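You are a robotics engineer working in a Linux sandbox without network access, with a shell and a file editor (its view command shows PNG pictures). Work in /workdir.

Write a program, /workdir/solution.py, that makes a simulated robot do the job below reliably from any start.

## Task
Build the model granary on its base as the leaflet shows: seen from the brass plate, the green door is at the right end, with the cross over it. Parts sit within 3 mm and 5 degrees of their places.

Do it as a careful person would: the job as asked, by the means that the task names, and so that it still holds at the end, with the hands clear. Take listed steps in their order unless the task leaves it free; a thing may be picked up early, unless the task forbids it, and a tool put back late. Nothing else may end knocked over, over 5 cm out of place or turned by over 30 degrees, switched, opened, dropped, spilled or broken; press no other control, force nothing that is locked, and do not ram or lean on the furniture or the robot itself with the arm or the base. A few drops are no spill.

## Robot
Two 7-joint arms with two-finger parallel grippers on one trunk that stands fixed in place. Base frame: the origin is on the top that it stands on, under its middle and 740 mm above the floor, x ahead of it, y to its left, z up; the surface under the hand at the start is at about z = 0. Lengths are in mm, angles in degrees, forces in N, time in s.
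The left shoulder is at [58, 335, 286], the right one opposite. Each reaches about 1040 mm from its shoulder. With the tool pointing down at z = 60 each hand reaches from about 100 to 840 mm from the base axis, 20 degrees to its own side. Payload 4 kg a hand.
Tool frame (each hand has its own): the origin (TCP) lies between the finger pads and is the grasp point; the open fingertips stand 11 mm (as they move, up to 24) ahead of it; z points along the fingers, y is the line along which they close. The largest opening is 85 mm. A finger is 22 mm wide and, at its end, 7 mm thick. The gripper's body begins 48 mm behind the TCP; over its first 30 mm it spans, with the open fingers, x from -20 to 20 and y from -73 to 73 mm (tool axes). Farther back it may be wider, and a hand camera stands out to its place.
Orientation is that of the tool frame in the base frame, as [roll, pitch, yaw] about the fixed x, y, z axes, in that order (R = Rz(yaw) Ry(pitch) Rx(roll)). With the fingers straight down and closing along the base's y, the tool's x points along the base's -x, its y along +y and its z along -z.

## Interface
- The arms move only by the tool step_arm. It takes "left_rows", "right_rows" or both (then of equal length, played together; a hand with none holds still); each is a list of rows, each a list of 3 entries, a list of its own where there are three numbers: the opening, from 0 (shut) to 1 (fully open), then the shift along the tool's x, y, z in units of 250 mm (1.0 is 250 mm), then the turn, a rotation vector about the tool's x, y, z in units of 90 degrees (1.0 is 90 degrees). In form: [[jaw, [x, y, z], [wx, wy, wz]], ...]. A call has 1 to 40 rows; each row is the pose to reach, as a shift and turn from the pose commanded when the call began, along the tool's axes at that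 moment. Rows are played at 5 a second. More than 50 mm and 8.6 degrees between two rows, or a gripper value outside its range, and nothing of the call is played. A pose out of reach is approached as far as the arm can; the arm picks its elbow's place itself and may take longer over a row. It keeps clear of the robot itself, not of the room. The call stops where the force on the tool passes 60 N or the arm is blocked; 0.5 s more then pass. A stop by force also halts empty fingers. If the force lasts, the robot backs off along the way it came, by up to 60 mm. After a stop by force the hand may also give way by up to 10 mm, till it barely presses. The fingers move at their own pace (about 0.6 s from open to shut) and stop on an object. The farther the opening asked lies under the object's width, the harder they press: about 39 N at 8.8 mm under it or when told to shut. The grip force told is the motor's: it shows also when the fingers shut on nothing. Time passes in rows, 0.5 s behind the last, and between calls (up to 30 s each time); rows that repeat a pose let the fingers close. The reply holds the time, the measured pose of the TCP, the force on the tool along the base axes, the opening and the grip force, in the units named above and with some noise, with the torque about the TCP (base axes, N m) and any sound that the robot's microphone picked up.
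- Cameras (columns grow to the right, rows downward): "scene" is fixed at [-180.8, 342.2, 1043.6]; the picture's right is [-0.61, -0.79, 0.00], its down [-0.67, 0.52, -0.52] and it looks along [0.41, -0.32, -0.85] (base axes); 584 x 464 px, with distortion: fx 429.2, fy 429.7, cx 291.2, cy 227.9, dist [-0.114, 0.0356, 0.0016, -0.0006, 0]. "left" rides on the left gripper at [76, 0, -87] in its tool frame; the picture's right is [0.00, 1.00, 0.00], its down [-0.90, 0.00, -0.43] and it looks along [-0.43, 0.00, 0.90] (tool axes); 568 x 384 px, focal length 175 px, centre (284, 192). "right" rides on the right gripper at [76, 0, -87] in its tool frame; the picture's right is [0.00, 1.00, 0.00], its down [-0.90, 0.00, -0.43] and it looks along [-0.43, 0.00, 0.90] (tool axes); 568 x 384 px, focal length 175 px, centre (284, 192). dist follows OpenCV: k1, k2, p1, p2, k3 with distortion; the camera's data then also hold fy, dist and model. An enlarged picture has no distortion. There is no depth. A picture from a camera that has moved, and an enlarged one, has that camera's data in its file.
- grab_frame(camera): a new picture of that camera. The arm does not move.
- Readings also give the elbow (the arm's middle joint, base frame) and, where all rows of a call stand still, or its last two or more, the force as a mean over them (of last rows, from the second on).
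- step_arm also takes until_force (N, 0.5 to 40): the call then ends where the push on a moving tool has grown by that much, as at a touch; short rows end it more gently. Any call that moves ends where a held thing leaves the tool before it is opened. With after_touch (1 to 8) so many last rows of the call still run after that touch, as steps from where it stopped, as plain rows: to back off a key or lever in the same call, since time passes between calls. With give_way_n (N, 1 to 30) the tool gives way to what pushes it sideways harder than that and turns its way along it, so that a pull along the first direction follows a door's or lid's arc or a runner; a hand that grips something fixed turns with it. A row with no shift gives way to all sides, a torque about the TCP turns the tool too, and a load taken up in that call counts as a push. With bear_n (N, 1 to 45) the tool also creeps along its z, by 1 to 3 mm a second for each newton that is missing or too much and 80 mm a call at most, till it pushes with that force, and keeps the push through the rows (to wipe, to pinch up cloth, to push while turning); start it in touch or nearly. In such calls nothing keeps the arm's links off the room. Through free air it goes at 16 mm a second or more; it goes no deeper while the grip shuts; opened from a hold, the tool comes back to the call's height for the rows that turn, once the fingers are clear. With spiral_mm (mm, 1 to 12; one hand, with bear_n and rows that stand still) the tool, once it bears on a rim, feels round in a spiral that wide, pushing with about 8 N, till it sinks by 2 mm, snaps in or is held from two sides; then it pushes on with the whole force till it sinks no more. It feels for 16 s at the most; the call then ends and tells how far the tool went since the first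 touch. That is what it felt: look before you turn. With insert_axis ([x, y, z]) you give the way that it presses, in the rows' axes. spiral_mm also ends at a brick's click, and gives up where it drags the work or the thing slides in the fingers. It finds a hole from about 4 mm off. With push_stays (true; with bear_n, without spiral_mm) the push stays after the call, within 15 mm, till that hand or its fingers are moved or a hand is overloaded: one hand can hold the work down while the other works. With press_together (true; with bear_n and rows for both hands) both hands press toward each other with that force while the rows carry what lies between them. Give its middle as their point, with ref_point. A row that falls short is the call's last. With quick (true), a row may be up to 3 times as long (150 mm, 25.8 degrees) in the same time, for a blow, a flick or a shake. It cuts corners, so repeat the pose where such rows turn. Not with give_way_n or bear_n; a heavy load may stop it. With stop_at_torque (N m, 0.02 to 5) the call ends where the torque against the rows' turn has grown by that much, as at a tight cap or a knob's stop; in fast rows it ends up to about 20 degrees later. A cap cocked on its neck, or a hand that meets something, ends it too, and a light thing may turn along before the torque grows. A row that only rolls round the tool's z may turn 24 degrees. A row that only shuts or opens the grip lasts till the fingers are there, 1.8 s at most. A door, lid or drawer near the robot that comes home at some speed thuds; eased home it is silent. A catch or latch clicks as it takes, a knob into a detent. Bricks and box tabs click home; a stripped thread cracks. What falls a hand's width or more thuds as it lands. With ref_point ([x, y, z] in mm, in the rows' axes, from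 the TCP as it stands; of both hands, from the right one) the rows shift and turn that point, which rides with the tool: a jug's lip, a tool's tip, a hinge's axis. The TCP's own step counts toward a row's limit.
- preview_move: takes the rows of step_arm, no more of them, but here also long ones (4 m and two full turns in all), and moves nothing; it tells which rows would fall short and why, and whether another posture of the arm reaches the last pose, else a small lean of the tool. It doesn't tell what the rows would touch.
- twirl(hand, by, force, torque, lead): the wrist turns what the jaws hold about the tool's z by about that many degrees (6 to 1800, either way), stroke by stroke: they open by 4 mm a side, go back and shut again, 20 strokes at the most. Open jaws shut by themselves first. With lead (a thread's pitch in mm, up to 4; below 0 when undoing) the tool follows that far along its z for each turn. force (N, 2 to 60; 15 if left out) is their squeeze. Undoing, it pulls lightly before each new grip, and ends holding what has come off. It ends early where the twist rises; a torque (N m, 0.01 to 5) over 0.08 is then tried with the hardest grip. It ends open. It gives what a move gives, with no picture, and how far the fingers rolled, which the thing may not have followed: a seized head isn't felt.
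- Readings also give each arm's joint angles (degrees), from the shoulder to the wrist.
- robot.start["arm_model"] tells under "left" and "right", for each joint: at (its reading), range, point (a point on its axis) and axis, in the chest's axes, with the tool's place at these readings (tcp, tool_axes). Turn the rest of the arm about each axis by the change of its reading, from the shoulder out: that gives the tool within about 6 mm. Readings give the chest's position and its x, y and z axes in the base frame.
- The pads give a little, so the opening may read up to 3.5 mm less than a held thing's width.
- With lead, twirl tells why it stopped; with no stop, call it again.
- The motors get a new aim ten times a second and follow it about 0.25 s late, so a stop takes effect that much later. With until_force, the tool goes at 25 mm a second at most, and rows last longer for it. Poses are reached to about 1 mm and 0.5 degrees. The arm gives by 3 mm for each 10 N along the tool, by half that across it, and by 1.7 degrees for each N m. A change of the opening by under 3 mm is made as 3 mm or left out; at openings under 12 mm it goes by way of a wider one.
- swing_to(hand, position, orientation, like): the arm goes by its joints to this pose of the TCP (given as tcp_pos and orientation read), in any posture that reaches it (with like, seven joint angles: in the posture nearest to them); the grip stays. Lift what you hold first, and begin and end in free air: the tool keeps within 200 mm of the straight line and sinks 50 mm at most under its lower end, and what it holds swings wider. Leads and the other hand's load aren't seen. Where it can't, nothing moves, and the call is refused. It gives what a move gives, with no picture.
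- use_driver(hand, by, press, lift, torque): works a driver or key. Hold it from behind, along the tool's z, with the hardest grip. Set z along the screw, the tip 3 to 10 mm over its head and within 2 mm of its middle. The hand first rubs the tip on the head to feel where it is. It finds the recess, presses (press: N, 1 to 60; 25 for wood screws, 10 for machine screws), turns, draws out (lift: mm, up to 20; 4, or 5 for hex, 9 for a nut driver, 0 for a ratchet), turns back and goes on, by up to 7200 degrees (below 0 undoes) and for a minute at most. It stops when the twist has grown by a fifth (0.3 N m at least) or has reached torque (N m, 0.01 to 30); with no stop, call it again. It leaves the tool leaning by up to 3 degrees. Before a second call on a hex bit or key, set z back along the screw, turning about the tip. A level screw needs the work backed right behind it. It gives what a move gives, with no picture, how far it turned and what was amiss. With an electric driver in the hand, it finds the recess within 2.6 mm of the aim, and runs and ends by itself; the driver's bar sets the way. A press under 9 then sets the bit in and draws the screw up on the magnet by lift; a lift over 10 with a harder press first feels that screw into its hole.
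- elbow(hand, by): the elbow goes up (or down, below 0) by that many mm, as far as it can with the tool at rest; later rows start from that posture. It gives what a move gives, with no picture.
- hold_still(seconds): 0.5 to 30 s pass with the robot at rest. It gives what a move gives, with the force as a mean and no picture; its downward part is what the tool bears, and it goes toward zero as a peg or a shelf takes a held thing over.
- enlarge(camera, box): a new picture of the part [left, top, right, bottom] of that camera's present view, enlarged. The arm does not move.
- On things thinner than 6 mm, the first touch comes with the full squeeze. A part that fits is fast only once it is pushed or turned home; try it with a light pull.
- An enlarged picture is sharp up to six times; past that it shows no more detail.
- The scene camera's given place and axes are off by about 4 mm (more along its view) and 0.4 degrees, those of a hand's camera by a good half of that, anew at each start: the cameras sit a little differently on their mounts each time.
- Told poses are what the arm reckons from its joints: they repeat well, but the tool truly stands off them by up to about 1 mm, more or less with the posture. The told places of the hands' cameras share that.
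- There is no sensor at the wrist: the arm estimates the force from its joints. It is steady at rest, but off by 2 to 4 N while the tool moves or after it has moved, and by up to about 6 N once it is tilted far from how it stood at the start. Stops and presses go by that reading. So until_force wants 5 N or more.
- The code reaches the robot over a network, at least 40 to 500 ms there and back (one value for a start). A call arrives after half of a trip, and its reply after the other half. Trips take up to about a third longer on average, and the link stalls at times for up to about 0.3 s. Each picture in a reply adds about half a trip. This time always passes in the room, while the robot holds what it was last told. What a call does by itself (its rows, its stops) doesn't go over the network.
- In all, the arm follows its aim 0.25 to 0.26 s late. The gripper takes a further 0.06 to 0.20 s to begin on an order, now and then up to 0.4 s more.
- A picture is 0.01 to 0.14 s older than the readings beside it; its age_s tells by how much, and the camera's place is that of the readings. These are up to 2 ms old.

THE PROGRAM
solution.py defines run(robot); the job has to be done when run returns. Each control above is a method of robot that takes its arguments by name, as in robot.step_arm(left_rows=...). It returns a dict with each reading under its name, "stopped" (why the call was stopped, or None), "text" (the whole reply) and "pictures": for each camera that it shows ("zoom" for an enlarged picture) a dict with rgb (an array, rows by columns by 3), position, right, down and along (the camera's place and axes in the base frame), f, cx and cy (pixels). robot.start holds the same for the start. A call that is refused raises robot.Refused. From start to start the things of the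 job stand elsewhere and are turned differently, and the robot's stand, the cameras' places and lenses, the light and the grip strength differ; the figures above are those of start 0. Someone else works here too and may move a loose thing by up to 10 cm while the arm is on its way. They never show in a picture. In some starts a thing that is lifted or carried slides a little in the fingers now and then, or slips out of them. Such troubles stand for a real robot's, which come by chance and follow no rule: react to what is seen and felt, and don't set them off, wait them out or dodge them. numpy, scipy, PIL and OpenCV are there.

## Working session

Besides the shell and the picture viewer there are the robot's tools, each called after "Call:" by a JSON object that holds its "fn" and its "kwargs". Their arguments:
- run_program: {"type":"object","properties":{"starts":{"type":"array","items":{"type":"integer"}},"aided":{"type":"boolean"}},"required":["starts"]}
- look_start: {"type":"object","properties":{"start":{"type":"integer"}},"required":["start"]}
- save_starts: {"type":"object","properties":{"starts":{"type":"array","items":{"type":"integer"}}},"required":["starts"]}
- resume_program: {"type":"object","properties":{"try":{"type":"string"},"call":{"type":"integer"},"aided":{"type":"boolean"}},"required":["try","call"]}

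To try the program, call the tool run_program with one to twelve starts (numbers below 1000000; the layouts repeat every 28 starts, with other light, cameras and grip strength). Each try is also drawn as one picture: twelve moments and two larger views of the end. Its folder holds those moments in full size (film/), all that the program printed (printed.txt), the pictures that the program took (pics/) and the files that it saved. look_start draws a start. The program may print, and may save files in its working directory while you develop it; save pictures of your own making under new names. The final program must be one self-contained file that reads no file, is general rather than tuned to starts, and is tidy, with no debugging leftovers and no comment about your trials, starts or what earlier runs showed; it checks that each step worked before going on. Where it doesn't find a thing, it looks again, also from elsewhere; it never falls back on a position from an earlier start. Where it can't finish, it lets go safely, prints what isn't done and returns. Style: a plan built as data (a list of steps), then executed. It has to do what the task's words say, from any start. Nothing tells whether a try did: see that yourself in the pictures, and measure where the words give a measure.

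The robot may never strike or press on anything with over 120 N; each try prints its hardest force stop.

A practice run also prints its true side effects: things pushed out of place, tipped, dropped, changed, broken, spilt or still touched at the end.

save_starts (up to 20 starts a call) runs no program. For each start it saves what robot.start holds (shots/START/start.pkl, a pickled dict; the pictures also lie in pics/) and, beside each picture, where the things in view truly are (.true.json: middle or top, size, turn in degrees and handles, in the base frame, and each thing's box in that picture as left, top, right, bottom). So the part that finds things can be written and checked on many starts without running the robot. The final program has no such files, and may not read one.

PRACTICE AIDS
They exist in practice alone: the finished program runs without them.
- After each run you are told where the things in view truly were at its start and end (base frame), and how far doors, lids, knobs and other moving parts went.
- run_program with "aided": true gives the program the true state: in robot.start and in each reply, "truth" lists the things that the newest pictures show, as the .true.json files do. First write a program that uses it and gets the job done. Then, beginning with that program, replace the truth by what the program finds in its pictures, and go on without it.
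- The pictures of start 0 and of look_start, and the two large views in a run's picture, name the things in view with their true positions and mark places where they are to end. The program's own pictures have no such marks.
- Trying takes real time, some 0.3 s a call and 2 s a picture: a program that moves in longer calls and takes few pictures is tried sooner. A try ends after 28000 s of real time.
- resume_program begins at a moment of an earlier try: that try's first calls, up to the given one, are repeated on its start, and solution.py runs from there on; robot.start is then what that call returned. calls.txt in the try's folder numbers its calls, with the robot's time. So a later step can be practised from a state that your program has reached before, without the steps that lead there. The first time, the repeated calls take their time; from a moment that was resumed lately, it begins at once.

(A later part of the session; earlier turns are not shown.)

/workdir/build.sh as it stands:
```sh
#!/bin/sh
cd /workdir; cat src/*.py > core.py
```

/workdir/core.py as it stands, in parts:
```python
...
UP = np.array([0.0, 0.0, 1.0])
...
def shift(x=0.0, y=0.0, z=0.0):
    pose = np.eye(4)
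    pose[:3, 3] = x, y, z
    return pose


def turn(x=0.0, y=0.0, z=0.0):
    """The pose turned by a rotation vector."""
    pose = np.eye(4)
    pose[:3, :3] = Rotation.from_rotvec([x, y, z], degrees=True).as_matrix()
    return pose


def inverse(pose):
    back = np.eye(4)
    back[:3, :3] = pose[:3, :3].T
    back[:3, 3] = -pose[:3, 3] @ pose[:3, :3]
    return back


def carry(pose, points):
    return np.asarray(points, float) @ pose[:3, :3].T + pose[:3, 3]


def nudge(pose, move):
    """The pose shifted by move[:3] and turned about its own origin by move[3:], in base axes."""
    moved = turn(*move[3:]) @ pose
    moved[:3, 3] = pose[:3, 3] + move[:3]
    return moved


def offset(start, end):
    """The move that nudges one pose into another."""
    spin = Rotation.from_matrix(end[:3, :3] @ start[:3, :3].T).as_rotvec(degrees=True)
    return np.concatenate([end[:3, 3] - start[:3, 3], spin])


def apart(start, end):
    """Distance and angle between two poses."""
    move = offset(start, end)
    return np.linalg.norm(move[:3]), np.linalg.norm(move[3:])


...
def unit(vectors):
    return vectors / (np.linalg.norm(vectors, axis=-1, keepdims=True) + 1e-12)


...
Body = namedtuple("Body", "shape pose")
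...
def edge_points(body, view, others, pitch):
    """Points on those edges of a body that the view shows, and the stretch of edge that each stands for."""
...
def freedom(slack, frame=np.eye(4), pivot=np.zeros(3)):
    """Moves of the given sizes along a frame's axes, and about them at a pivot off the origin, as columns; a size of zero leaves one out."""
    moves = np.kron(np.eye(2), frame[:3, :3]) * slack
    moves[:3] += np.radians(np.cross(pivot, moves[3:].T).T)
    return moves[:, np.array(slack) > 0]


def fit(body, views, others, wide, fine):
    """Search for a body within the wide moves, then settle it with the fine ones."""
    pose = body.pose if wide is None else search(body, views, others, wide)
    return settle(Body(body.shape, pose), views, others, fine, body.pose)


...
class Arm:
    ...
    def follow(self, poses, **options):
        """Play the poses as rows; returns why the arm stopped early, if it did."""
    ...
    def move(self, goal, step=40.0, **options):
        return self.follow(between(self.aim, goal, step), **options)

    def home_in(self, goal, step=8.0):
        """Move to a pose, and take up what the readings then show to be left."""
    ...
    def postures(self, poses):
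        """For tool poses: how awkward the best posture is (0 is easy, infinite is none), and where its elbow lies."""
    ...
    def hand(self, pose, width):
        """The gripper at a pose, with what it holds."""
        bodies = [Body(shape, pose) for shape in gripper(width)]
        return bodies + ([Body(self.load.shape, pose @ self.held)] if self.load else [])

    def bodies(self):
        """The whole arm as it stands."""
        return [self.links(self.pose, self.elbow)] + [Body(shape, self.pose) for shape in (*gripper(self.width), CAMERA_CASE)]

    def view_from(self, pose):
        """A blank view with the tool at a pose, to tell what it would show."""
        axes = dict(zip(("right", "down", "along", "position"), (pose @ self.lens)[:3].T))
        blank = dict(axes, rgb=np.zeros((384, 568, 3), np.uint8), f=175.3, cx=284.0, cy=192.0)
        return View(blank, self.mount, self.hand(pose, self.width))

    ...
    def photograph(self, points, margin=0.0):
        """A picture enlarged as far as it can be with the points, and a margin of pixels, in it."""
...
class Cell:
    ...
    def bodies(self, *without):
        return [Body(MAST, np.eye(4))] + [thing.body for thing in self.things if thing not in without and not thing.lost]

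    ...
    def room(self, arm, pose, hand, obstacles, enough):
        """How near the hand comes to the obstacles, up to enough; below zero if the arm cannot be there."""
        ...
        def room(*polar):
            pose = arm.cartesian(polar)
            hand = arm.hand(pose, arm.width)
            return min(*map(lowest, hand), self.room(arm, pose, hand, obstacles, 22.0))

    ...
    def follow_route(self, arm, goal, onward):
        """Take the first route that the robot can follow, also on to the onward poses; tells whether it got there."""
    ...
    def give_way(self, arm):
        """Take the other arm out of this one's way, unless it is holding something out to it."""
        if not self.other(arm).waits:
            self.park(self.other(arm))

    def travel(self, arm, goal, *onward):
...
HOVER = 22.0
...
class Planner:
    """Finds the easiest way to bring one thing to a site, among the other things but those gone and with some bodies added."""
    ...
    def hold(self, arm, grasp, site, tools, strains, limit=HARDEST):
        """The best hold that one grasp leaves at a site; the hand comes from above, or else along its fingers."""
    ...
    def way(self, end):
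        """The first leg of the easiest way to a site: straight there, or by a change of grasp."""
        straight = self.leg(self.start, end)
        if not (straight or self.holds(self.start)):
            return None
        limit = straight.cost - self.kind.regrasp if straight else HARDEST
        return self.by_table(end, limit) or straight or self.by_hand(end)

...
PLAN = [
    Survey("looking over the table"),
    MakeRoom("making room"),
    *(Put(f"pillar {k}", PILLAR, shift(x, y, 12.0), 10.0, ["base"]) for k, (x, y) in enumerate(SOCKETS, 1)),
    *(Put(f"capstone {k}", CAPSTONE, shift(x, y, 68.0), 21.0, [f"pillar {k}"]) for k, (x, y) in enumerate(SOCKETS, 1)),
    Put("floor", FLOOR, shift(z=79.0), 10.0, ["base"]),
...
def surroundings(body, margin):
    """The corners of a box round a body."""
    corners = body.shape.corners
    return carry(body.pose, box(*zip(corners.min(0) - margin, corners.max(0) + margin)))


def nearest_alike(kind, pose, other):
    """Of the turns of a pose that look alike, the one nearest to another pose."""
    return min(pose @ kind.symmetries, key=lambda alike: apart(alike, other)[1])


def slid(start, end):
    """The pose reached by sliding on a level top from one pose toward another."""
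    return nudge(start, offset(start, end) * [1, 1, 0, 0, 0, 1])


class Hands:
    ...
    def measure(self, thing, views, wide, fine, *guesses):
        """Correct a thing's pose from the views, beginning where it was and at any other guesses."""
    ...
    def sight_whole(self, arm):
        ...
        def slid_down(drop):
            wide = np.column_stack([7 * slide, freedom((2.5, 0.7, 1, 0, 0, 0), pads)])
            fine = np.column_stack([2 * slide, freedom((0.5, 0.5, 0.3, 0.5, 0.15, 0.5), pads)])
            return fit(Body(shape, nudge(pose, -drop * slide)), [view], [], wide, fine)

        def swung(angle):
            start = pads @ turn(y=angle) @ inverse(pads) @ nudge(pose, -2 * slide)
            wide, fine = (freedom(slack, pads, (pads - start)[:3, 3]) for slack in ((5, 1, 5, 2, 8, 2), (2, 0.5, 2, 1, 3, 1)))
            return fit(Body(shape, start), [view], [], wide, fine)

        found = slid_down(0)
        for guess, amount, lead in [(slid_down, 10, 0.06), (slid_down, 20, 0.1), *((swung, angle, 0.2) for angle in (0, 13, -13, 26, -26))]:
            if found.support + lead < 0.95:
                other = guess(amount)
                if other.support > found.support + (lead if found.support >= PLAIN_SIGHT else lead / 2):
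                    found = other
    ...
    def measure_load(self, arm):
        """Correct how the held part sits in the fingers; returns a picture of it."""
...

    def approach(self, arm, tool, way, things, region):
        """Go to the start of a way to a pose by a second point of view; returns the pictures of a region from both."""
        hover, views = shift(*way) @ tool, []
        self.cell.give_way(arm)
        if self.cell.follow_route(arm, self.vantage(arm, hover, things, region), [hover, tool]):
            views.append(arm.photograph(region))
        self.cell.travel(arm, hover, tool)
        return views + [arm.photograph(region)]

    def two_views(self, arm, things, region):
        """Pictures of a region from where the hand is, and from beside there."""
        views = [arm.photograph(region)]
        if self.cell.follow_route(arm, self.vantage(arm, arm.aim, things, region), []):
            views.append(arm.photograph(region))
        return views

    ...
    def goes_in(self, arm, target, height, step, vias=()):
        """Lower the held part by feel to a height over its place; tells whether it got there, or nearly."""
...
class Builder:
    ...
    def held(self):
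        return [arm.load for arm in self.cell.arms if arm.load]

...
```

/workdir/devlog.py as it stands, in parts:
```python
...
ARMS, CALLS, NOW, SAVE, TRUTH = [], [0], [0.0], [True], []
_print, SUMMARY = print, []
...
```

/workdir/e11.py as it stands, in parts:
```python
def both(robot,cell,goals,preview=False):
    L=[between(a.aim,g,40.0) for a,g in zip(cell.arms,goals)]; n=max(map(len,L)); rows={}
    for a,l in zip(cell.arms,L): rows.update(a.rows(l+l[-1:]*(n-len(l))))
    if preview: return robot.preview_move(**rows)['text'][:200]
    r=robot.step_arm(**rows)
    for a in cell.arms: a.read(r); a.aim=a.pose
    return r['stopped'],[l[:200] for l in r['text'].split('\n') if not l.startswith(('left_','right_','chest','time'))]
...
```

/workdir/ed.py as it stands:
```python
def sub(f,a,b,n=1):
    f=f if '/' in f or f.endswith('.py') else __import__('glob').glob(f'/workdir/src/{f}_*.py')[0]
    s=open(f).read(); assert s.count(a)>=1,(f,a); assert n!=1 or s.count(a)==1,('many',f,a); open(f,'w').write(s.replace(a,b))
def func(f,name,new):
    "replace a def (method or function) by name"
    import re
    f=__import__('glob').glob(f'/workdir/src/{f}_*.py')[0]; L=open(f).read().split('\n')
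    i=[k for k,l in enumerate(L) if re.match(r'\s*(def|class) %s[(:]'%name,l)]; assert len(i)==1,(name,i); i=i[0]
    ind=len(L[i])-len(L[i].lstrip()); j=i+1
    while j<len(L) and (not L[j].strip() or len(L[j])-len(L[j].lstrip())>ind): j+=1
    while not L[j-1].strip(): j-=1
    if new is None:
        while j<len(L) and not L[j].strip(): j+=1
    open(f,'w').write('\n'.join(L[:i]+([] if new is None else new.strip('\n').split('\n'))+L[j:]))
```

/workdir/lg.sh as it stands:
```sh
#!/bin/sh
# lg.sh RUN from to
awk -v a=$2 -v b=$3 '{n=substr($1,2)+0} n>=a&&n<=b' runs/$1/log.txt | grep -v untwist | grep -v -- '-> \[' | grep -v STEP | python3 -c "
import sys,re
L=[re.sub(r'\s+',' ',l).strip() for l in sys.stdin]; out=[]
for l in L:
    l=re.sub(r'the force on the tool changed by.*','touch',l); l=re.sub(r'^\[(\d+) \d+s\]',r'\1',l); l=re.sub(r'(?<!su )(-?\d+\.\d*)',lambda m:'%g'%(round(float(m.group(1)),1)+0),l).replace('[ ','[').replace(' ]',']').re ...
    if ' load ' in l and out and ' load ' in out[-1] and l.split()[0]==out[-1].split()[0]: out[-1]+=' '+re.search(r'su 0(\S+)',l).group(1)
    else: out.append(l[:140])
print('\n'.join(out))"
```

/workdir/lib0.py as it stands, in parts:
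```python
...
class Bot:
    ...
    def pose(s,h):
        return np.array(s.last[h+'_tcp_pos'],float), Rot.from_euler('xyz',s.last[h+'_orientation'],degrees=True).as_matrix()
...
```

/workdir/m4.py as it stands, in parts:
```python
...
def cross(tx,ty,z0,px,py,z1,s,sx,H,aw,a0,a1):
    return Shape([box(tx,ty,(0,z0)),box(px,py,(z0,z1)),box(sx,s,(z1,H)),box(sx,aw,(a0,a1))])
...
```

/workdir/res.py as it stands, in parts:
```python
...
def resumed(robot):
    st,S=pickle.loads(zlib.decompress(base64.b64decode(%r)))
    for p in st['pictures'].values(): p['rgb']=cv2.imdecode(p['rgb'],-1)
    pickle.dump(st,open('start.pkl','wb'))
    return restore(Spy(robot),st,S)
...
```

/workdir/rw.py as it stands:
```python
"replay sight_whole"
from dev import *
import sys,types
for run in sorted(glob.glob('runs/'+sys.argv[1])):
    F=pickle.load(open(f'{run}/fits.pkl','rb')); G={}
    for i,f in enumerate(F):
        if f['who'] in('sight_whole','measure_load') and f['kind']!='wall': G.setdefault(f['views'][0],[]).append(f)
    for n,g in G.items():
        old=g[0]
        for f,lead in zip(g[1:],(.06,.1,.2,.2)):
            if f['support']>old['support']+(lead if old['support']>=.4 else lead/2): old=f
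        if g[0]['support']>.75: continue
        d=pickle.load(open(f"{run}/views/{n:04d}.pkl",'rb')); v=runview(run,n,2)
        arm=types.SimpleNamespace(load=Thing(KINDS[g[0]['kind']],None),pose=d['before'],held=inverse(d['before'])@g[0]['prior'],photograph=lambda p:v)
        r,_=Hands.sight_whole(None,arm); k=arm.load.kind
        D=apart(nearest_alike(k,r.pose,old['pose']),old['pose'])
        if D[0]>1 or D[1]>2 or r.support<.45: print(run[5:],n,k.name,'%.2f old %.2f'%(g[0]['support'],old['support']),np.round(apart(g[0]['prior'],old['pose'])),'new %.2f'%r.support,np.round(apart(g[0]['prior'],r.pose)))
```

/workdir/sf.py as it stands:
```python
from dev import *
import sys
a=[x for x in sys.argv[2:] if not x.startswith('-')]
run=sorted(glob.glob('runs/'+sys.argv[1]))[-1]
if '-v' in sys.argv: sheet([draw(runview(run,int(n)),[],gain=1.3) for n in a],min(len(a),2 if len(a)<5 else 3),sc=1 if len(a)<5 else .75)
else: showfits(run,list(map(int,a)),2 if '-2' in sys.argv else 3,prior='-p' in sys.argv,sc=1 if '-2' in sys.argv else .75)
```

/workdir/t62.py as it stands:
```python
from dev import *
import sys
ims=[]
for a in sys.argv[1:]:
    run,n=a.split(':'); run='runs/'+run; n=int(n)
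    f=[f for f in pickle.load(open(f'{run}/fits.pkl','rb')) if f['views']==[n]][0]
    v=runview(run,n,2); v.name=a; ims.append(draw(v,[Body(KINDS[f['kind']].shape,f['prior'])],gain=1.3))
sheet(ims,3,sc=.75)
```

View /workdir/v/a.png

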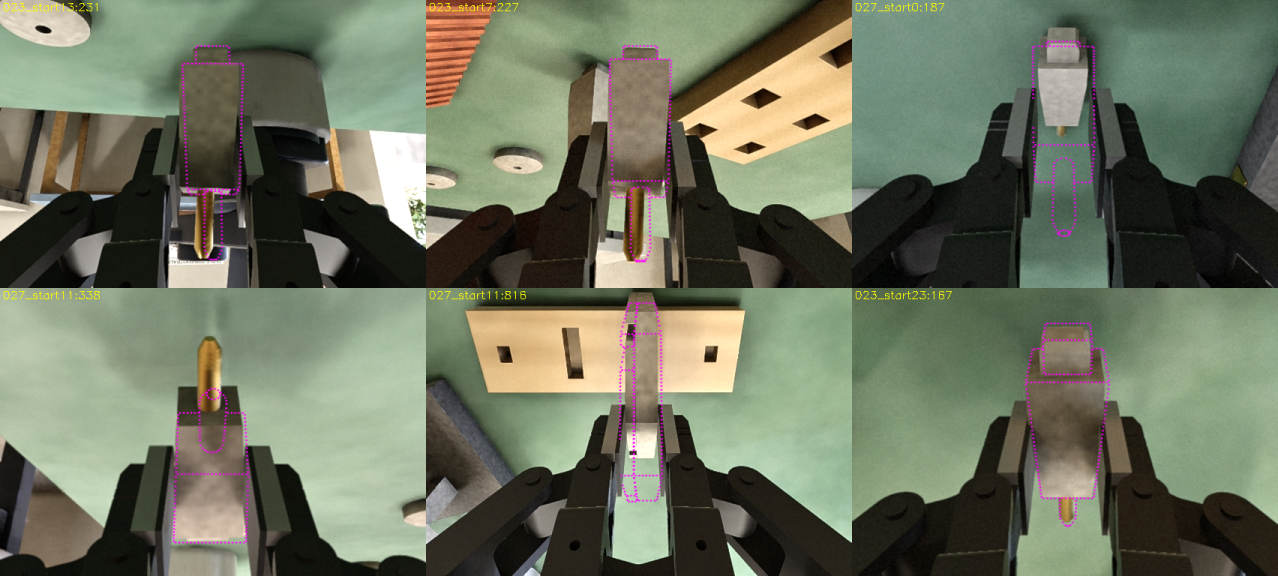

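```bash
cd /workdir; export OMP_NUM_THREADS=1; python3 - <<'E'
from ed import *
sub('k','''        def swung(angle):
            start = pads @ turn(y=angle) @ inverse(pads) @ nudge(pose, -2 * slide)
            wide, fine = (freedom(slack, pads, (pads - start)[:3, 3]) for slack in ((5, 1, 5, 2, 8, 2), (2, 0.5, 2, 1, 3, 1)))
            return fit(Body(shape, start), [view], [], wide, fine)

        found = slid_down(0)
        for guess, amount, lead in [(slid_down, 10, 0.06), (slid_down, 20, 0.1), *((swung, angle, 0.2) for angle in (0, 13, -13, 26, -26))]:
            if found.support + lead < 0.95:
                other = guess(amount)
''','''        def swung(angle, wide=(4, 0.7, 5, 1, 8, 1)):
            start = pads @ turn(y=angle) @ inverse(pads) @ pose
            return fit(Body(shape, start), [view], [], *(freedom(slack, pads, (pads - start)[:3, 3]) for slack in (wide, (2, 0.5, 2, 1, 3, 1))))

        found = slid_down(0)
        guesses = [(0.06, slid_down, 10), (0.1, slid_down, 20), (0.15, swung, 0, (1.5, 1, 1.5, 3.5, 2, 3.5))]
        for lead, guess, *amounts in guesses + [(0.2, swung, angle) for angle in (0, 13, -13, 26, -26)]:
            if found.support + lead < 0.95:
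                other = guess(*amounts)
''')
E
sh build.sh; (python3 rw.py '023*' > /tmp/a.txt & python3 rw.py '027*' > /tmp/b.txt; wait); cat /tmp/a.txt /tmp/b.txt | grep -v "start12 9[3-9]\|start12 10"; ./lg.sh 027_start9 860 935 | grep -v home_in | cut -c1-130
```

```text
023_start13 209 pillar 0.52 old 0.52 [0. 0.] new 0.72 [1. 1.]
023_start13 231 pillar 0.27 old 0.64 [1. 2.] new 0.37 [1. 1.]
023_start2 135 pillar 0.35 old 0.49 [2. 0.] new 0.47 [2. 3.]
023_start23 167 pillar 0.39 old 0.42 [2. 0.] new 0.42 [2. 0.]
023_start26 589 door gable 0.57 old 0.57 [1. 0.] new 0.61 [0. 0.]
023_start26 760 cross 0.41 old 0.41 [1. 0.] new 0.40 [1. 0.]
023_start26 764 cross 0.45 old 0.45 [0. 1.] new 0.45 [0. 1.]
023_start5 761 pinnacle 0.54 old 0.60 [3. 0.] new 0.54 [1. 0.]
027_start0 187 pillar 0.11 old 0.20 [12.  0.] new 0.24 [11.  0.]
027_start11 269 pillar 0.34 old 0.34 [1. 0.] new 0.49 [1. 2.]
027_start11 272 pillar 0.33 old 0.33 [0. 0.] new 0.42 [1. 1.]
027_start11 338 pillar 0.28 old 0.38 [13.  0.] new 0.38 [13.  0.]
027_start11 344 pillar 0.29 old 0.41 [5. 5.] new 0.60 [ 3. 16.]
027_start11 816 plain gable 0.26 old 0.32 [9. 0.] new 0.32 [9. 0.]
027_start12 903 roof 0.30 old 0.66 [ 5. 15.] new 0.84 [12. 15.]
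027_start15 174 pillar 0.60 old 0.60 [0. 1.] new 0.77 [2. 1.]
027_start15 1036 pinnacle 0.41 old 0.41 [1. 0.] new 0.41 [1. 0.]
027_start3 323 pillar 0.57 old 0.57 [1. 1.] new 0.78 [1. 2.]
027_start6 177 pillar 0.57 old 0.57 [0. 1.] new 0.72 [1. 1.]
027_start9 572 door gable 0.33 old 0.49 [2. 3.] new 0.43 [2. 3.]
860 fit#328 load pinnacle [0 0.5 -0.4 -0.2 0.1 0] su 0.70 n 155 .70 .05 .70 .69
867 fit#333 measure roof [-0.2 0.5 -0.8 0 0 0] su 0.58 n 502
868 fit#334 load pinnacle [-0.2 -0.1 -0.2 0 0 0] su 0.75 n 157 .76 .18 .76 .75
870 step_arm STOP stopped in row 9 (right hand): touch
870 descend short 8.1 err [0.1 0.7 8 0.1 -0.3 -0.4] F [-0.8 0.8 0.6]
871 fit#339 load pinnacle [0.1 0.2 -0.2 -0.1 0 0] su 0.73 n 157 .66 .15 .74 .72
872 PRINT pinnacle: the pinnacle does not go in
878 fit#344 measure roof [0.1 0.2 -0.1 0 0 0] su 0.58 n 503
879 fit#345 load pinnacle [-0.1 0.2 0.1 0 0 0] su 0.76 n 158 .72 .08 .76 .75
881 step_arm STOP stopped in row 9 (right hand): touch
881 descend short 7.2 err [-0.3 0.4 7.2 -0.1 0.3 0] F [-1 0.7 1.2]
882 fit#350 load pinnacle [0.2 -0.1 -0.2 0 0 0] su 0.76 n 156 .68 .11 .78 .77
883 PRINT pinnacle: the pinnacle does not go in
890 fit#355 measure roof [-0.1 -0.6 -0.6 0 0 -0.2] su 0.71 n 397
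891 fit#356 load pinnacle [0 0 0.1 0 0 0] su 0.69 n 158 .63 .28 .71 .70
896 step_arm STOP stopped in row 7 (right hand): touch
896 descend short 9.9 err [0.5 -0.1 9.9 0.2 0.4 -0.1] F [0.1 1.8 2.1]
897 fit#361 load pinnacle [0.1 0 0.1 0 -0.1 0] su 0.71 n 159 .66 .23 .74 .73
898 BEAR {'stopped': None, "right joints allow a turn about the tool's z of": [60, -360], 'the right tool went since the first tou
899 step_arm STOP stopped in row 4 (right hand): touch
899 descend short 10.1 err [-1.3 -1.3 9.9 0.1 -0.2 -0.7] F [-0.5 0.4 1.1]
900 fit#366 load pinnacle [0.3 -0.1 0 0 0.1 0] su 0.70 n 157 .60 .18 .71 .67
901 PRINT pinnacle: the pinnacle does not go in
907 fit#371 measure roof [-0.7 -1.4 -0.2 0 0 0] su 0.69 n 391
908 fit#372 load pinnacle [0.1 0 0.1 0 -0.1 0] su 0.70 n 159 .63 .18 .71 .70
912 step_arm STOP stopped in row 7 (right hand): touch
912 descend short 10 err [-0.1 0.2 10 -0.1 0.1 0.2] F [-0.2 1.7 1.2]
913 fit#377 load pinnacle [-0.1 0.1 0.4 0 0 0] su 0.70 n 158 .69 .20 .73 .63
914 BEAR {'stopped': None, "right joints allow a turn about the tool's z of": [60, -360], 'the right tool went since the first tou
915 step_arm STOP stopped in row 5 (right hand): touch
915 descend short 10.5 err [-1.2 -1.2 10.4 0.1 -0.1 0.9] F [-1.5 1.2 1.4]
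916 fit#382 load pinnacle [0.1 0 -0.2 0 0 0] su 0.72 n 157 .67 .24 .74 .74
917 PRINT pinnacle: the pinnacle does not go in
917 set_down pinnacle [381.6 -97.8 0] up [0 0 1] cost 1.7 tilt 0
922 fit#387 load pinnacle [0.2 0 0.5 0 0.1 0] su 0.71 n 158 .67 .04 .72 .71
923 descend short 0 err [-1.2 -2.1 -0.8 -0.4 0.4 0] F [-0.4 1.8 0.9]
924 descend short 0 err [-0.7 -1.8 -0.1 -0.4 0.3 -0.1] F [-1.1 0.6 3.8]
926 pick pinnacle [381.6 -97.8 0] right cost 0 tilt 0 width 16.1 rise 0 exit [0 0 1]
933 fit#392 measure pinnacle [-0.7 -1.1 0.1 0 0 -0.3] su 0.69 n 238
```

```bash
cd /workdir; for r in runs/023* runs/027*; do awk -v R=${r#runs/} '/descend short/{match($0,/short [0-9.]+/); s=substr($0,RSTART+6,RLENGTH-6)} /BEAR/{b="B"} /does not go in/{k=$0; sub(/.*PRINT /,"",k); sub(/:.*/,"",k); if(k!=last){printf "%s%s@%s:", (last==""?R" ":" | "), k, substr($1,2)}; printf " %s%s", b, s; last=k; b=""} / placed /{if(last!="" && index($0,last)) printf " ok%s(%s)", b, s; b=""} END{if(last!="")print ""}' $r/log.txt; done
```

```text
023_start23 pillar 4@237: 8.4 ok(0.0)
023_start24 pillar 3@227: 6.8 7.0 ok(0.0) | pinnacle@924: 9.7 8.4 ok(0.0)
023_start26 capstone 5@469: 16.4 ok(1.0)
023_start27 front wall@765: 23.0 13.9 13.0 12.8 ok(0.0)
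027_start10 floor@591: 12.9 15.2 15.6 16.8 14.1 19.3 21.6 22.9
027_start11 back wall@1001: 2.0 ok(0.0)
027_start12 roof@920: 10.3 10.9 11.0 13.6 9.2 9.9 9.0
027_start14 pillar 6@271: 8.1 7.3 ok(0.0)
027_start6 floor@541: 9.4 ok(0.0) | back wall@746: 0.0 30.2 40.2 0.0
027_start8 floor@632: 11.5 12.3 13.5 10.8 ok(0.0) | back wall@1002: 0.0 30.8 ok(0.0)
027_start9 pinnacle@872: 8.1 7.2 B10.1 B10.5 ok(0.0)
```

```bash
cd /workdir; export OMP_NUM_THREADS=1; mkdir -p /tmp/b23; tar xzf bak/023.tgz -C /tmp/b23; grep -n "PINNACLE and" -A2 /tmp/b23/src/k_build.py; ./lg.sh 023_start24 915 955 | grep -v "load\|STOP" | cut -c1-130; cat e13.py; cat res.py
```

```text
202:            if part.kind is PINNACLE and part.refusals % 2 == 0:
203-                arm.held = arm.held @ turn(z=90.0)
204-            raise Trouble(f"the {part.kind.name} does not go in")
918 fit#369 measure roof [-1.4 -0.2 -0.7 0 0 0.2] su 0.62 n 372
921 home_in err [0.3 0.5 0.4 0.3 0.2 0.2]
922 descend short 9.7 err [0.6 -0.1 9.7 0.3 0.2 0.1] F [1.7 -0.8 1.6]
924 PRINT pinnacle: the pinnacle does not go in
932 fit#380 measure roof [0.1 0 0.4 0 0 -0.2] su 0.70 n 420
934 home_in err [0.1 0.5 -0.5 -0.2 0.1 0.2]
935 descend short 8.4 err [0.5 0.1 8.4 -0.1 0.1 0.2] F [0.2 -0.4 1.2]
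937 PRINT pinnacle: the pinnacle does not go in
947 fit#391 measure roof [0.1 -1.2 -0.5 0 0 -0.5] su 0.54 n 364
949 home_in err [0 0.3 -0.4 0 -0.1 -0.1]
950 descend short 0 err [0.2 0.4 -0.4 0 -0.2 -0.1] F [0.8 -1 1.9]
def shots(b,arm,tag):
    n=CALLS[0]+1
    with contextlib.suppress(Trouble): b.hands.measure_load(arm)
    T=arm.pose; P=T@H0[0]; Q=T@arm.held; piv=carry(T,[0,0,14])-P[:3,3]
    r=arm.robot; sc=View(r.start['pictures']['scene']); u=sc.project(carry(Q,WALL.shape.centre))
    p=r.enlarge(camera='scene',box=[u[0]-63,u[1]-50,u[0]+63,u[1]+50])['pictures']['zoom']; pickle.dump(p,open('scene%d.pkl'%n,'wb'))
    g=fit(Body(WALL.shape,Q),[View(p,screens=[Body(s,T) for s in gripper(6)])]*4,[],freedom((8,8,8,0,4,0),T,piv),freedom((5,5,5,.2,4,.2),T,piv))
    _print(tag,n,'shift',(carry(Q@inverse(P),P[:3,3]+piv)-P[:3,3]-piv)@P[:3,:3],'turn',offset(P,Q)[3:]@T[:3,:3],'scene pitch %.1f su %.2f'%(offset(P,g.pose)[3:]@T[:3,1],g.support))
H0=[]
def run(robot):
    b=resumed(robot); c=b.cell; step=PLAN[b.done]; part,=b.held(); site=b.site(step); leg=Planner(c,part).way(site); arm=leg.put.arm; H0.append(arm.held)
    shots(b,arm,'picked')
    T=leg.put.tool; c.travel(arm,shift(z=95)@T); shots(b,arm,'hover')
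    near=site.pose[:3,0]*np.sign(site.pose[:3,0]@-T[:3,0])
    for sign,d in ((1,5),(-1,5),(-1,14)):
        arm.home_in(shift(*5*sign*near)@shift(z=95)@T)
        s=b.hands.descend(arm,shift(*5*sign*near)@shift(z=73.3-d)@T,1.2)
        arm.move(shift(z=95)@T,8.); shots(b,arm,'after')
    for _ in range(3):
        try:
            if b.put(step): _print('in'); break
        except Trouble as e: _print(e)
"res.py RUN CALL tail.py : solution.py that goes on from a saved state (for resume_program)"
import sys,glob,pickle,zlib,base64,cv2
run='/workdir/runs/'+sys.argv[1]; st=pickle.load(open(run+'/start.pkl','rb')); st.pop('truth',None)
for p in st['pictures'].values(): p['rgb']=cv2.imencode('.jpg',p['rgb'])[1]
S=pickle.load(open(sorted(glob.glob(run+'/states/%04d_*'%int(sys.argv[2])))[0],'rb'))
blob=base64.b64encode(zlib.compress(pickle.dumps((st,S))))
open('/workdir/solution.py','w').write(open('/workdir/core.py').read()+open('/workdir/devlog.py').read()+'''
def resumed(robot):
    st,S=pickle.loads(zlib.decompress(base64.b64decode(%r)))
    for p in st['pictures'].values(): p['rgb']=cv2.imdecode(p['rgb'],-1)
    pickle.dump(st,open('start.pkl','wb'))
    return restore(Spy(robot),st,S)
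'''%blob+''.join(open(f).read() for f in sys.argv[3:]))
```

```bash
cd /workdir; export OMP_NUM_THREADS=1; ./lg.sh 027_start9 845 859 | grep "pick\|set_down\|fit" | cut -c1-130;  ./lg.sh 027_start9 934 960 | grep "pick\|fit\|descend" | cut -c1-130; python3 t62.py 027_start9:860 027_start9:871 027_start9:882 027_start9:897 027_start9:900 027_start9:939
```

```text
846 fit#325 measure cross [0.3 0.2 -0.1 0 0.1 0] su 0.63 n 254
846 fit#326 measure cross [0.3 0.3 -0.6 0.1 0.1 0.3] su 0.63 n 255
846 pick pinnacle [521.8 -417.9 0] right cost 0 tilt 0 width 16.1 rise 0 exit [0 0 1]
853 fit#327 measure pinnacle [0.1 -0.1 -0.7 0 0 -0.5] su 0.59 n 240
936 descend short 0 err [0.2 -0.2 -0.5 0.1 -0.1 -0.3] F [-1.8 0.7 1]
940 fit#393 load pinnacle [0.1 -0.2 0.1 0 0 0] su 0.46 n 123 .56 .03 .61 .68
947 fit#398 measure roof [0.1 -0.5 0.9 0 0 0.2] su 0.57 n 494
948 fit#399 load pinnacle [-0.3 0 -0.2 -0.1 0 -0.1] su 0.59 n 124 .65 .10 .67 .72
952 descend short 0 err [-0.6 -0.6 0.2 0.1 0.1 -0.1] F [-0.5 0.6 1.7]
958 fit#404 measure pinnacle [0.4 -0.1 -0.5 -0.2 0 0.3] su 0.61 n 253
958 fit#405 measure pinnacle [-0.3 -0.6 -0.6 -0.1 0.1 0.3] su 0.61 n 253Traceback (most recent call last):
  File "/workdir/t62.py", line 6, in <module>
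    f=[f for f in pickle.load(open(f'{run}/fits.pkl','rb')) if f['views']==[n]][0]
      ~~~~~~~~~~~~~~~~~~~~~~~~~~~~~~~~~~~~~~~~~~~~~~~~~~~~~~~~~~~~~~~~~~~~~~~~~^^^
IndexError: list index out of range
```

View /workdir/v/a.png

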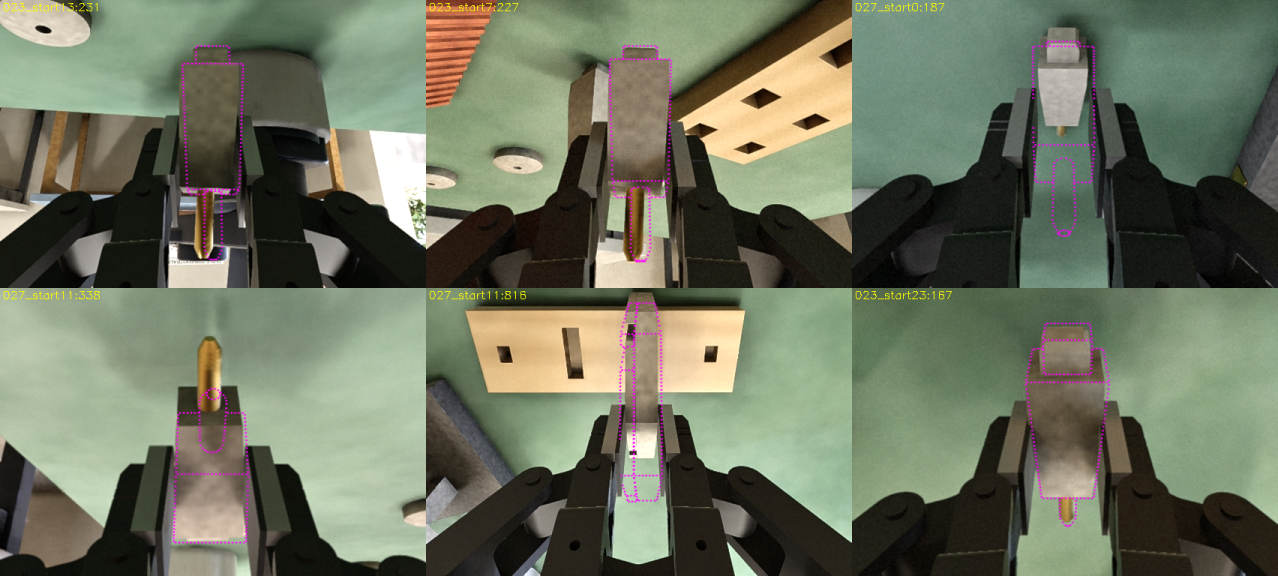

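```bash
cd /workdir; export OMP_NUM_THREADS=1; python3 t62.py 027_start9:860 027_start9:868 027_start9:882 027_start9:897 027_start9:940 027_start9:948 && echo ok
```

```text
ok
```

View /workdir/v/a.png

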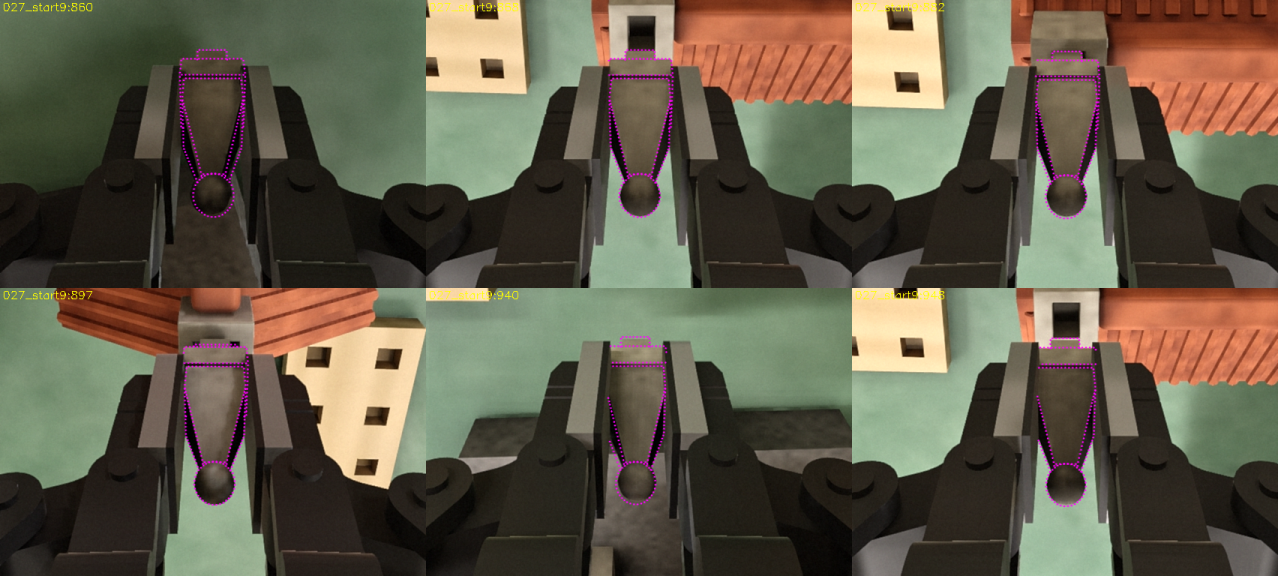

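```bash
cd /workdir; export OMP_NUM_THREADS=1; cat > e14.py <<'E'
def run(robot):
    b=resumed(robot); c=b.cell; h=b.hands; step=PLAN[b.done]; part,=b.held(); site=b.site(step); hold=Planner(c,part).way(site).put; arm=hold.arm
    guides=[b.built[n] for n in step.on]; region=surroundings(Body(part.shape, hold.site.pose), 28.0)
    def look():
        views=h.approach(arm,hold.tool,(step.rise+HOVER)*UP,guides,region); old=guides[0].pose
        for g in guides: h.measure(g,views,(5,5,3,0,0,2),(3,3,2,0,0,1))
        _print('guide',offset(old,guides[0].pose)[[0,1,5]].round(1))
    look()
    for k,(dx,dy) in enumerate([(1.3,0),(-1.3,0),(0,1.3),(0,-1.3),(1.5,1.5),(-1.5,-1.5),(2.5,0),(0,-2.5)]):
        site=b.site(step); h.measure_load(arm); H=arm.held
        target=nearest_alike(part.kind,site.pose@shift(dx,dy),part.pose)
        arm.home_in(shift(z=site.rise+3)@target@inverse(arm.held))
        ok=h.goes_in(arm,target,-0.3,1.2); z0=part.pose[2,3]-target[2,3]; out='%s first %.1f'%((dx,dy),z0)
        if not ok:
            t=NOW[0]; arm.follow([arm.aim]*2,bear_n=8.0,spiral_mm=2.5,insert_axis=(-UP@arm.aim[:3,:3]).tolist()); z1=part.pose[2,3]-target[2,3]
            ok=h.goes_in(arm,slid(target,part.pose),-0.3,1.2); h.measure_load(arm)
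            out+=' spiral %.1f (%.0fs) then %.1f'%(z1,NOW[0]-t,part.pose[2,3]-target[2,3])+' at %s in hand %s'%(offset(site.pose,part.pose)[:2].round(1),np.round(apart(H,arm.held),1))
        _print(out); arm.move(shift(z=site.rise+HOVER+target[2,3]-part.pose[2,3])@arm.aim,4.)
        if k%2: look()
E
python3 res.py 027_start9 860 e14.py; ls runs/027_start14/states | grep pillar_6
```

```text
0238_pillar_6.pkl
0258_pillar_6.pkl
0271_pillar_6.pkl
0282_pillar_6.pkl
```

Call:
{"fn": "resume_program", "kwargs": {"try": "027_start9", "call": 860, "aided": true}}

```text
start 9: the program ran to its end; ended at 1460 s after 88 calls; force stops 0; side effects: hg spire is still touched; picture: runs/028_start9/film.png
truly, at the start (base frame, mm): granary base middle [392.0, -279.0, 11.0], turned -89.0 degrees; granary pillar middle [259.0, -260.0, 39.0], turned -91.0 degrees; pillar capstone middle [401.0, 159.0, 6.0], turned 17.0 degrees; granary pillar middle [379.0, 44.0, 39.0], turned -44.0 degrees; pillar capstone middle [137.0, 72.0, 6.0], turned 129.0 degrees; granary pillar middle [184.0, -261.0, 39.0], turned 140.0 degrees; pillar capstone middle [327.0, 261.0, 6.0], turned -139.0 degrees; granary pillar middle [401.0, -58.0, 39.0], turned 167.0 degrees; pillar capstone middle [290.0, 142.0, 6.0], turned 74.0 degrees; granary pillar middle [398.0, -108.0, 39.0], turned -41.0 degrees; pillar capstone middle [113.0, 166.0, 6.0], turned -131.0 degrees; granary pillar middle [373.0, -11.0, 39.0], turned -62.0 degrees; pillar capstone middle [514.0, 178.0, 6.0], turned 77.0 degrees; granary floor middle [117.0, -509.0, 19.0], turned -144.0 degrees; door gable middle [395.0, -559.0, 59.0], turned 110.0 degrees; plain gable middle [414.0, -612.0, 59.0],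 turned -70.0 degrees
truly, at the end (base frame, mm): granary base middle [392.0, -279.0, 11.0], turned -89.0 degrees; granary pillar middle [363.0, -279.0, 50.0], turned -89.0 degrees; pillar capstone middle [421.0, -201.0, 73.0], turned -147.0 degrees; granary pillar middle [423.0, -356.0, 50.0], turned -179.0 degrees; pillar capstone middle [423.0, -356.0, 73.0], turned 42.0 degrees; granary pillar middle [420.0, -201.0, 50.0], turned 1.0 degrees; pillar capstone middle [361.0, -201.0, 73.0], turned -29.0 degrees; granary pillar middle [361.0, -201.0, 50.0], turned 1.0 degrees; granary pillar middle [365.0, -357.0, 50.0], turned -89.0 degrees; pillar capstone middle [421.0, -278.0, 73.0], turned 94.0 degrees; granary floor middle [392.0, -279.0, 97.0], turned -89.0 degrees; door gable middle [394.0, -383.0, 133.0], turned -89.0 degrees; plain gable middle [389.0, -175.0, 133.0], turned 91.0 degrees; roof cross middle [394.0, -382.0, 227.0], turned -89.0 degrees; roof pinnacle middle [392.0, -175.0, 257.0], turned -89.0 degrees; slatted wall middle [354.0, -279.0, 124.0], turned -89.0 degrees
guide [-0.5  0.5 -0. ]
(1.3, 0) first -0.5
(-1.3, 0) first 9.2 spiral -1.0 (6s) then 0.2 at [-0.5 -0.2] in hand [0.2 0.1]
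guide [ 0.  -0.3  0.1]
(0, 1.3) first 8.4 spiral -1.5 (6s) then -0.4 at [-1.7 -0.3] in hand [0.2 0.3]
(0, -1.3) first -0.4
guide [-0.7  0.1  0.1]
(1.5, 1.5) first 9.9 spiral -0.4 (7s) then -0.1 at [-0.8 -1.1] in hand [0.2 0.3]
(-1.5, -1.5) first 9.6 spiral -0.2 (7s) then -0.0 at [-1.2 -1.2] in hand [0.1 0.2]
guide [-0.7 -0.5 -0.2]
(2.5, 0) first 10.3 spiral 0.3 (8s) then 0.3 at [0.4 0.6] in hand [0.1 0.2]
(0, -2.5) first 10.5 spiral 0.4 (8s) then 0.3 at [-0.   1.3] in hand [0.3 0.1]
guide [0.6 1.4 0.1]
```

```bash
cd /workdir; export OMP_NUM_THREADS=1; sed -i 's/\[(1.3,0),(-1.3,0),(0,1.3),(0,-1.3),(1.5,1.5),(-1.5,-1.5),(2.5,0),(0,-2.5)\]/[(2,0),(-2,0),(0,2),(0,-2),(2,2),(-2,-2),(3.3,0),(0,-3.3)]/' e14.py; python3 res.py 027_start14 258 e14.py
```

```text
(no output)
```

Call:
{"fn": "resume_program", "kwargs": {"try": "027_start14", "call": 258, "aided": true}}

```text
start 14: the program ran to its end; ended at 472 s after 101 calls; force stops 0; side effects: hg pillar5 is still touched; picture: runs/029_start14/film.png
truly, at the start (base frame, mm): granary base middle [310.0, -311.0, 11.0], turned 14.0 degrees; granary pillar middle [376.0, -58.0, 39.0], turned -74.0 degrees; pillar capstone middle [207.0, -127.0, 6.0], turned 96.0 degrees; granary pillar middle [531.0, -157.0, 39.0], turned -76.0 degrees; pillar capstone middle [80.0, 110.0, 6.0], turned -108.0 degrees; granary pillar middle [274.0, -127.0, 39.0], turned -122.0 degrees; pillar capstone middle [152.0, 181.0, 6.0], turned -84.0 degrees; granary pillar middle [346.0, 46.0, 39.0], turned 173.0 degrees; pillar capstone middle [323.0, 256.0, 6.0], turned 64.0 degrees; granary pillar middle [27.0, -106.0, 39.0], turned 5.0 degrees; pillar capstone middle [419.0, 265.0, 6.0], turned 71.0 degrees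; granary pillar middle [421.0, -108.0, 39.0], turned 109.0 degrees; pillar capstone middle [341.0, 111.0, 6.0], turned 117.0 degrees; granary floor middle [239.0, -612.0, 19.0], turned 73.0 degrees; door gable middle [478.0, -458.0, 59.0], turned 80.0 degrees; plain gable middle [468.0, -514.0, 59.0], turned -100.0 degrees
truly, at the end (base frame, mm): granary base middle [310.0, -311.0, 11.0], turned 14.0 degrees; granary pillar middle [304.0, -281.0, 51.0], turned 14.0 degrees; pillar capstone middle [207.0, -127.0, 6.0], turned 96.0 degrees; granary pillar middle [317.0, -338.0, 51.0], turned -76.0 degrees; pillar capstone middle [80.0, 110.0, 6.0], turned -108.0 degrees; granary pillar middle [242.0, -356.0, 51.0], turned -166.0 degrees; pillar capstone middle [152.0, 181.0, 6.0], turned -84.0 degrees; granary pillar middle [393.0, -320.0, 51.0], turned -167.0 degrees; pillar capstone middle [323.0, 256.0, 6.0], turned 64.0 degrees; granary pillar middle [379.0, -263.0, 83.0], turned -167.0 degrees; pillar capstone middle [419.0, 265.0, 6.0], turned 71.0 degrees; granary pillar middle [228.0, -300.0, 51.0], turned 104.0 degrees; pillar capstone middle [341.0, 111.0, 6.0], turned 117.0 degrees; granary floor middle [239.0, -612.0, 19.0], turned 73.0 degrees; door gable middle [478.0, -458.0, 59.0], turned 80.0 degrees; plain gable middle [468.0, -514.0, 59.0], turned -100.0 degrees
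guide [ 0.4 -0.3  0.1]
(2, 0) first 9.6 spiral -0.3 (6s) then -0.5 at [-1.2  0.9] in hand [0.6 0.3]
(-2, 0) first 6.7 spiral -0.8 (4s) then -0.4 at [-1.   0.9] in hand [0.2 0.3]
guide [ 0.1 -0.3  0. ]
(0, 2) first 0.7
(0, -2) first 8.8 spiral -1.2 (9s) then -0.3 at [-0.4  1.1] in hand [0.6 0.9]
guide [-0.2  0.1  0. ]
(2, 2) first 1.1
(-2, -2) first 8.9 spiral -0.9 (6s) then 0.1 at [-0.3  1.2] in hand [0.4 0.5]
guide [ 0.4  0.3 -0. ]
(3.3, 0) first 10.1 spiral 0.1 (9s) then 0.6 at [-0.9  0.8] in hand [0.7 0.4]
(0, -3.3) first 9.4 spiral -0.2 (10s) then -0.2 at [0.1 0.6] in hand [0.4 0.8]
guide [-0.2 -0.4 -0. ]
```

```bash
cd /workdir; export OMP_NUM_THREADS=1; sed -i 's/\[(2,0),(-2,0),(0,2),(0,-2),(2,2),(-2,-2),(3.3,0),(0,-3.3)\]/[(3.5,0),(-3.5,0),(0,3.5),(0,-3.5),(2.5,2.5),(-2.5,-2.5)]/' e14.py; python3 res.py 027_start10 579 e14.py; ls runs/027_start14/states | grep gable
```

```text
0644_door_gable.pkl
0657_door_gable.pkl
0673_plain_gable.pkl
0687_plain_gable.pkl
```

Call:
{"fn": "resume_program", "kwargs": {"try": "027_start10", "call": 579, "aided": true}}

```text
start 10: the program crashed; ended at 752 s after 7 calls; force stops 0; side effects: hg floor is still touched; picture: runs/030_start10/film.png
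truly, at the start (base frame, mm): granary base middle [366.0, -205.0, 11.0], turned -80.0 degrees; granary pillar middle [448.0, 71.0, 39.0], turned -83.0 degrees; pillar capstone middle [164.0, 229.0, 6.0], turned -114.0 degrees; granary pillar middle [342.0, -65.0, 29.0], turned 100.0 degrees; pillar capstone middle [153.0, -12.0, 6.0], turned 105.0 degrees; granary pillar middle [376.0, 75.0, 39.0], turned -152.0 degrees; pillar capstone middle [187.0, -120.0, 6.0], turned -150.0 degrees; granary pillar middle [525.0, -166.0, 39.0], turned -52.0 degrees; pillar capstone middle [382.0, 203.0, 6.0], turned -179.0 degrees; granary pillar middle [229.0, -262.0, 39.0], turned 116.0 degrees; pillar capstone middle [275.0, 264.0, 6.0], turned -149.0 degrees; granary pillar middle [247.0, 141.0, 39.0], turned -137.0 degrees; pillar capstone middle [501.0, -6.0, 6.0], turned 169.0 degrees; granary floor middle [380.0, -511.0, 19.0], turned -80.0 degrees; door gable middle [520.0, -464.0, 59.0], turned 97.0 degrees; plain gable middle [527.0, -520.0, 59.0], turned -83.0 degrees
truly, at the end (base frame, mm): granary base middle [366.0, -205.0, 11.0], turned -80.0 degrees; granary pillar middle [351.0, -287.0, 51.0], turned 100.0 degrees; pillar capstone middle [351.0, -287.0, 74.0], turned 165.0 degrees; granary pillar middle [323.0, -134.0, 51.0], turned 11.0 degrees; pillar capstone middle [338.0, -210.0, 74.0], turned 120.0 degrees; granary pillar middle [395.0, -200.0, 51.0], turned 100.0 degrees; pillar capstone middle [323.0, -133.0, 74.0], turned -175.0 degrees; granary pillar middle [381.0, -124.0, 51.0], turned -170.0 degrees; pillar capstone middle [395.0, -201.0, 74.0], turned 87.0 degrees; granary pillar middle [338.0, -210.0, 51.0], turned 100.0 degrees; pillar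 capstone middle [407.0, -277.0, 74.0], turned 100.0 degrees; granary pillar middle [408.0, -276.0, 51.0], turned 10.0 degrees; pillar capstone middle [380.0, -124.0, 74.0], turned -169.0 degrees; granary floor middle [365.0, -206.0, 128.0], turned -80.0 degrees; door gable middle [520.0, -464.0, 59.0], turned 97.0 degrees; plain gable middle [527.0, -520.0, 59.0], turned -83.0 degrees
Traceback (most recent call last):
  File "solution.py", line 2383, in run
    look()
    ~~~~^^
  File "solution.py", line 2381, in look
    for g in guides: h.measure(g,views,(5,5,3,0,0,2),(3,3,2,0,0,1))
                     ~~~~~~~~~^^^^^^^^^^^^^^^^^^^^^^^^^^^^^^^^^^^^^
  File "solution.py", line 1825, in measure
    raise Lost(thing)
<run_path>.Lost: the base is not where it was
```

```bash
cd /workdir; export OMP_NUM_THREADS=1; cat runs/030_start10/log.txt | cut -c1-150; python3 sf.py 030_start10 0 -2
```

```text
[586 752s]    fit#0 measure base moved [0. 0. 0. 0. 0. 0.] su 0.00 n 0
```

View /workdir/v/a.png

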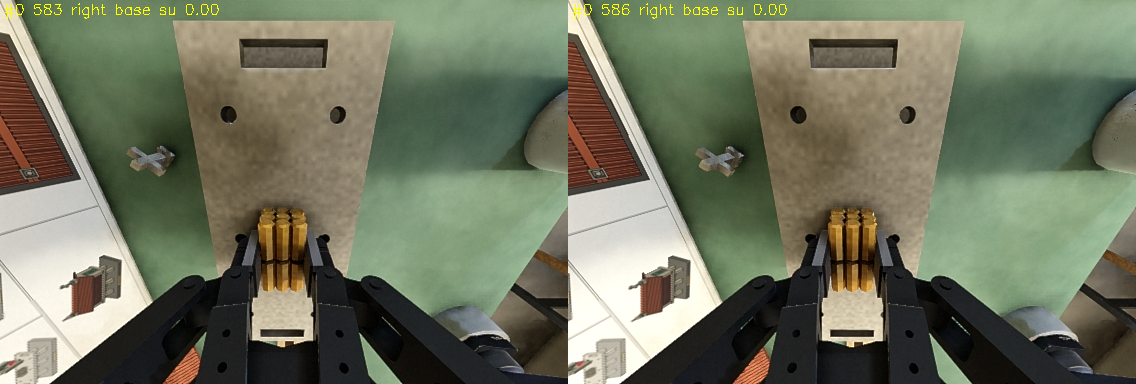

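```bash
cd /workdir; export OMP_NUM_THREADS=1; python3 - <<'E'
from ed import *
func('k','vantage','''
    def vantages(self, arm, hover, things, region):
        """Free poses beside the hover; first those from which the camera sees most of the things' edges within a region, lengthwise and across."""
        obstacles, low, high = self.cell.obstacles(arm), region.min(0), region.max(0)

        def merit(pose):
            view, seen = arm.view_from(pose), 0.0
            for thing in things:
                points, stretch = edge_points(thing.body, view, self.cell.bodies(thing, arm.load), 5.0)
                inside = ((points > low) & (points < high)).all(1)
                sizes = inside * np.linalg.norm(stretch, axis=1) / np.linalg.norm(points - view.eye, axis=1)
                across = unit(np.cross(stretch, points - view.eye))[:, :2]
                seen += abs(np.linalg.det(sizes * across.T @ across)) ** 0.25
            return seen / np.sqrt(1.0 + arm.postures([pose])[0][0])

        ways = itertools.product((50.0, 120.0, 190.0) if (high - low).max() > 200.0 else (50.0,), range(0, 360, 45), (15.0, 50.0))
        poses = sorted((shift(*carry(turn(z=heading), [far, 0.0, lift])) @ hover for far, heading, lift in ways), key=merit, reverse=True)
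        return (pose for pose in poses if self.cell.room(arm, pose, arm.hand(pose, arm.width), obstacles, 14.0) >= 14.0)

    def side_view(self, arm, hover, things, region, *onward):
        """A picture of a region from beside the hover, in a list that is empty if the arm gets to no such place."""
        poses = itertools.islice(self.vantages(arm, hover, things, region), 3)
        return [arm.photograph(region)] if any(self.cell.follow_route(arm, pose, list(onward)) for pose in poses) else []
''')
func('k','approach','''
    def approach(self, arm, tool, way, things, region):
        """Go to the start of a way to a pose by a second point of view; returns the pictures of a region from both."""
        hover = shift(*way) @ tool
        self.cell.give_way(arm)
        views = self.side_view(arm, hover, things, region, hover, tool)
        self.cell.travel(arm, hover, tool)
        return views + [arm.photograph(region)]
''')
func('k','two_views','''
    def two_views(self, arm, things, region):
        """Pictures of a region from where the hand is, and from beside there."""
        return [arm.photograph(region), *self.side_view(arm, arm.aim, things, region)]
''')
sub('e14.py',"    def look():","    if not part.kind.small: region = np.vstack([region] + [surroundings(guide.body, 5.0) for guide in guides])\n    def look():")
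E
sh build.sh; python3 res.py 027_start10 579 e14.py
```

```text
(no output)
```

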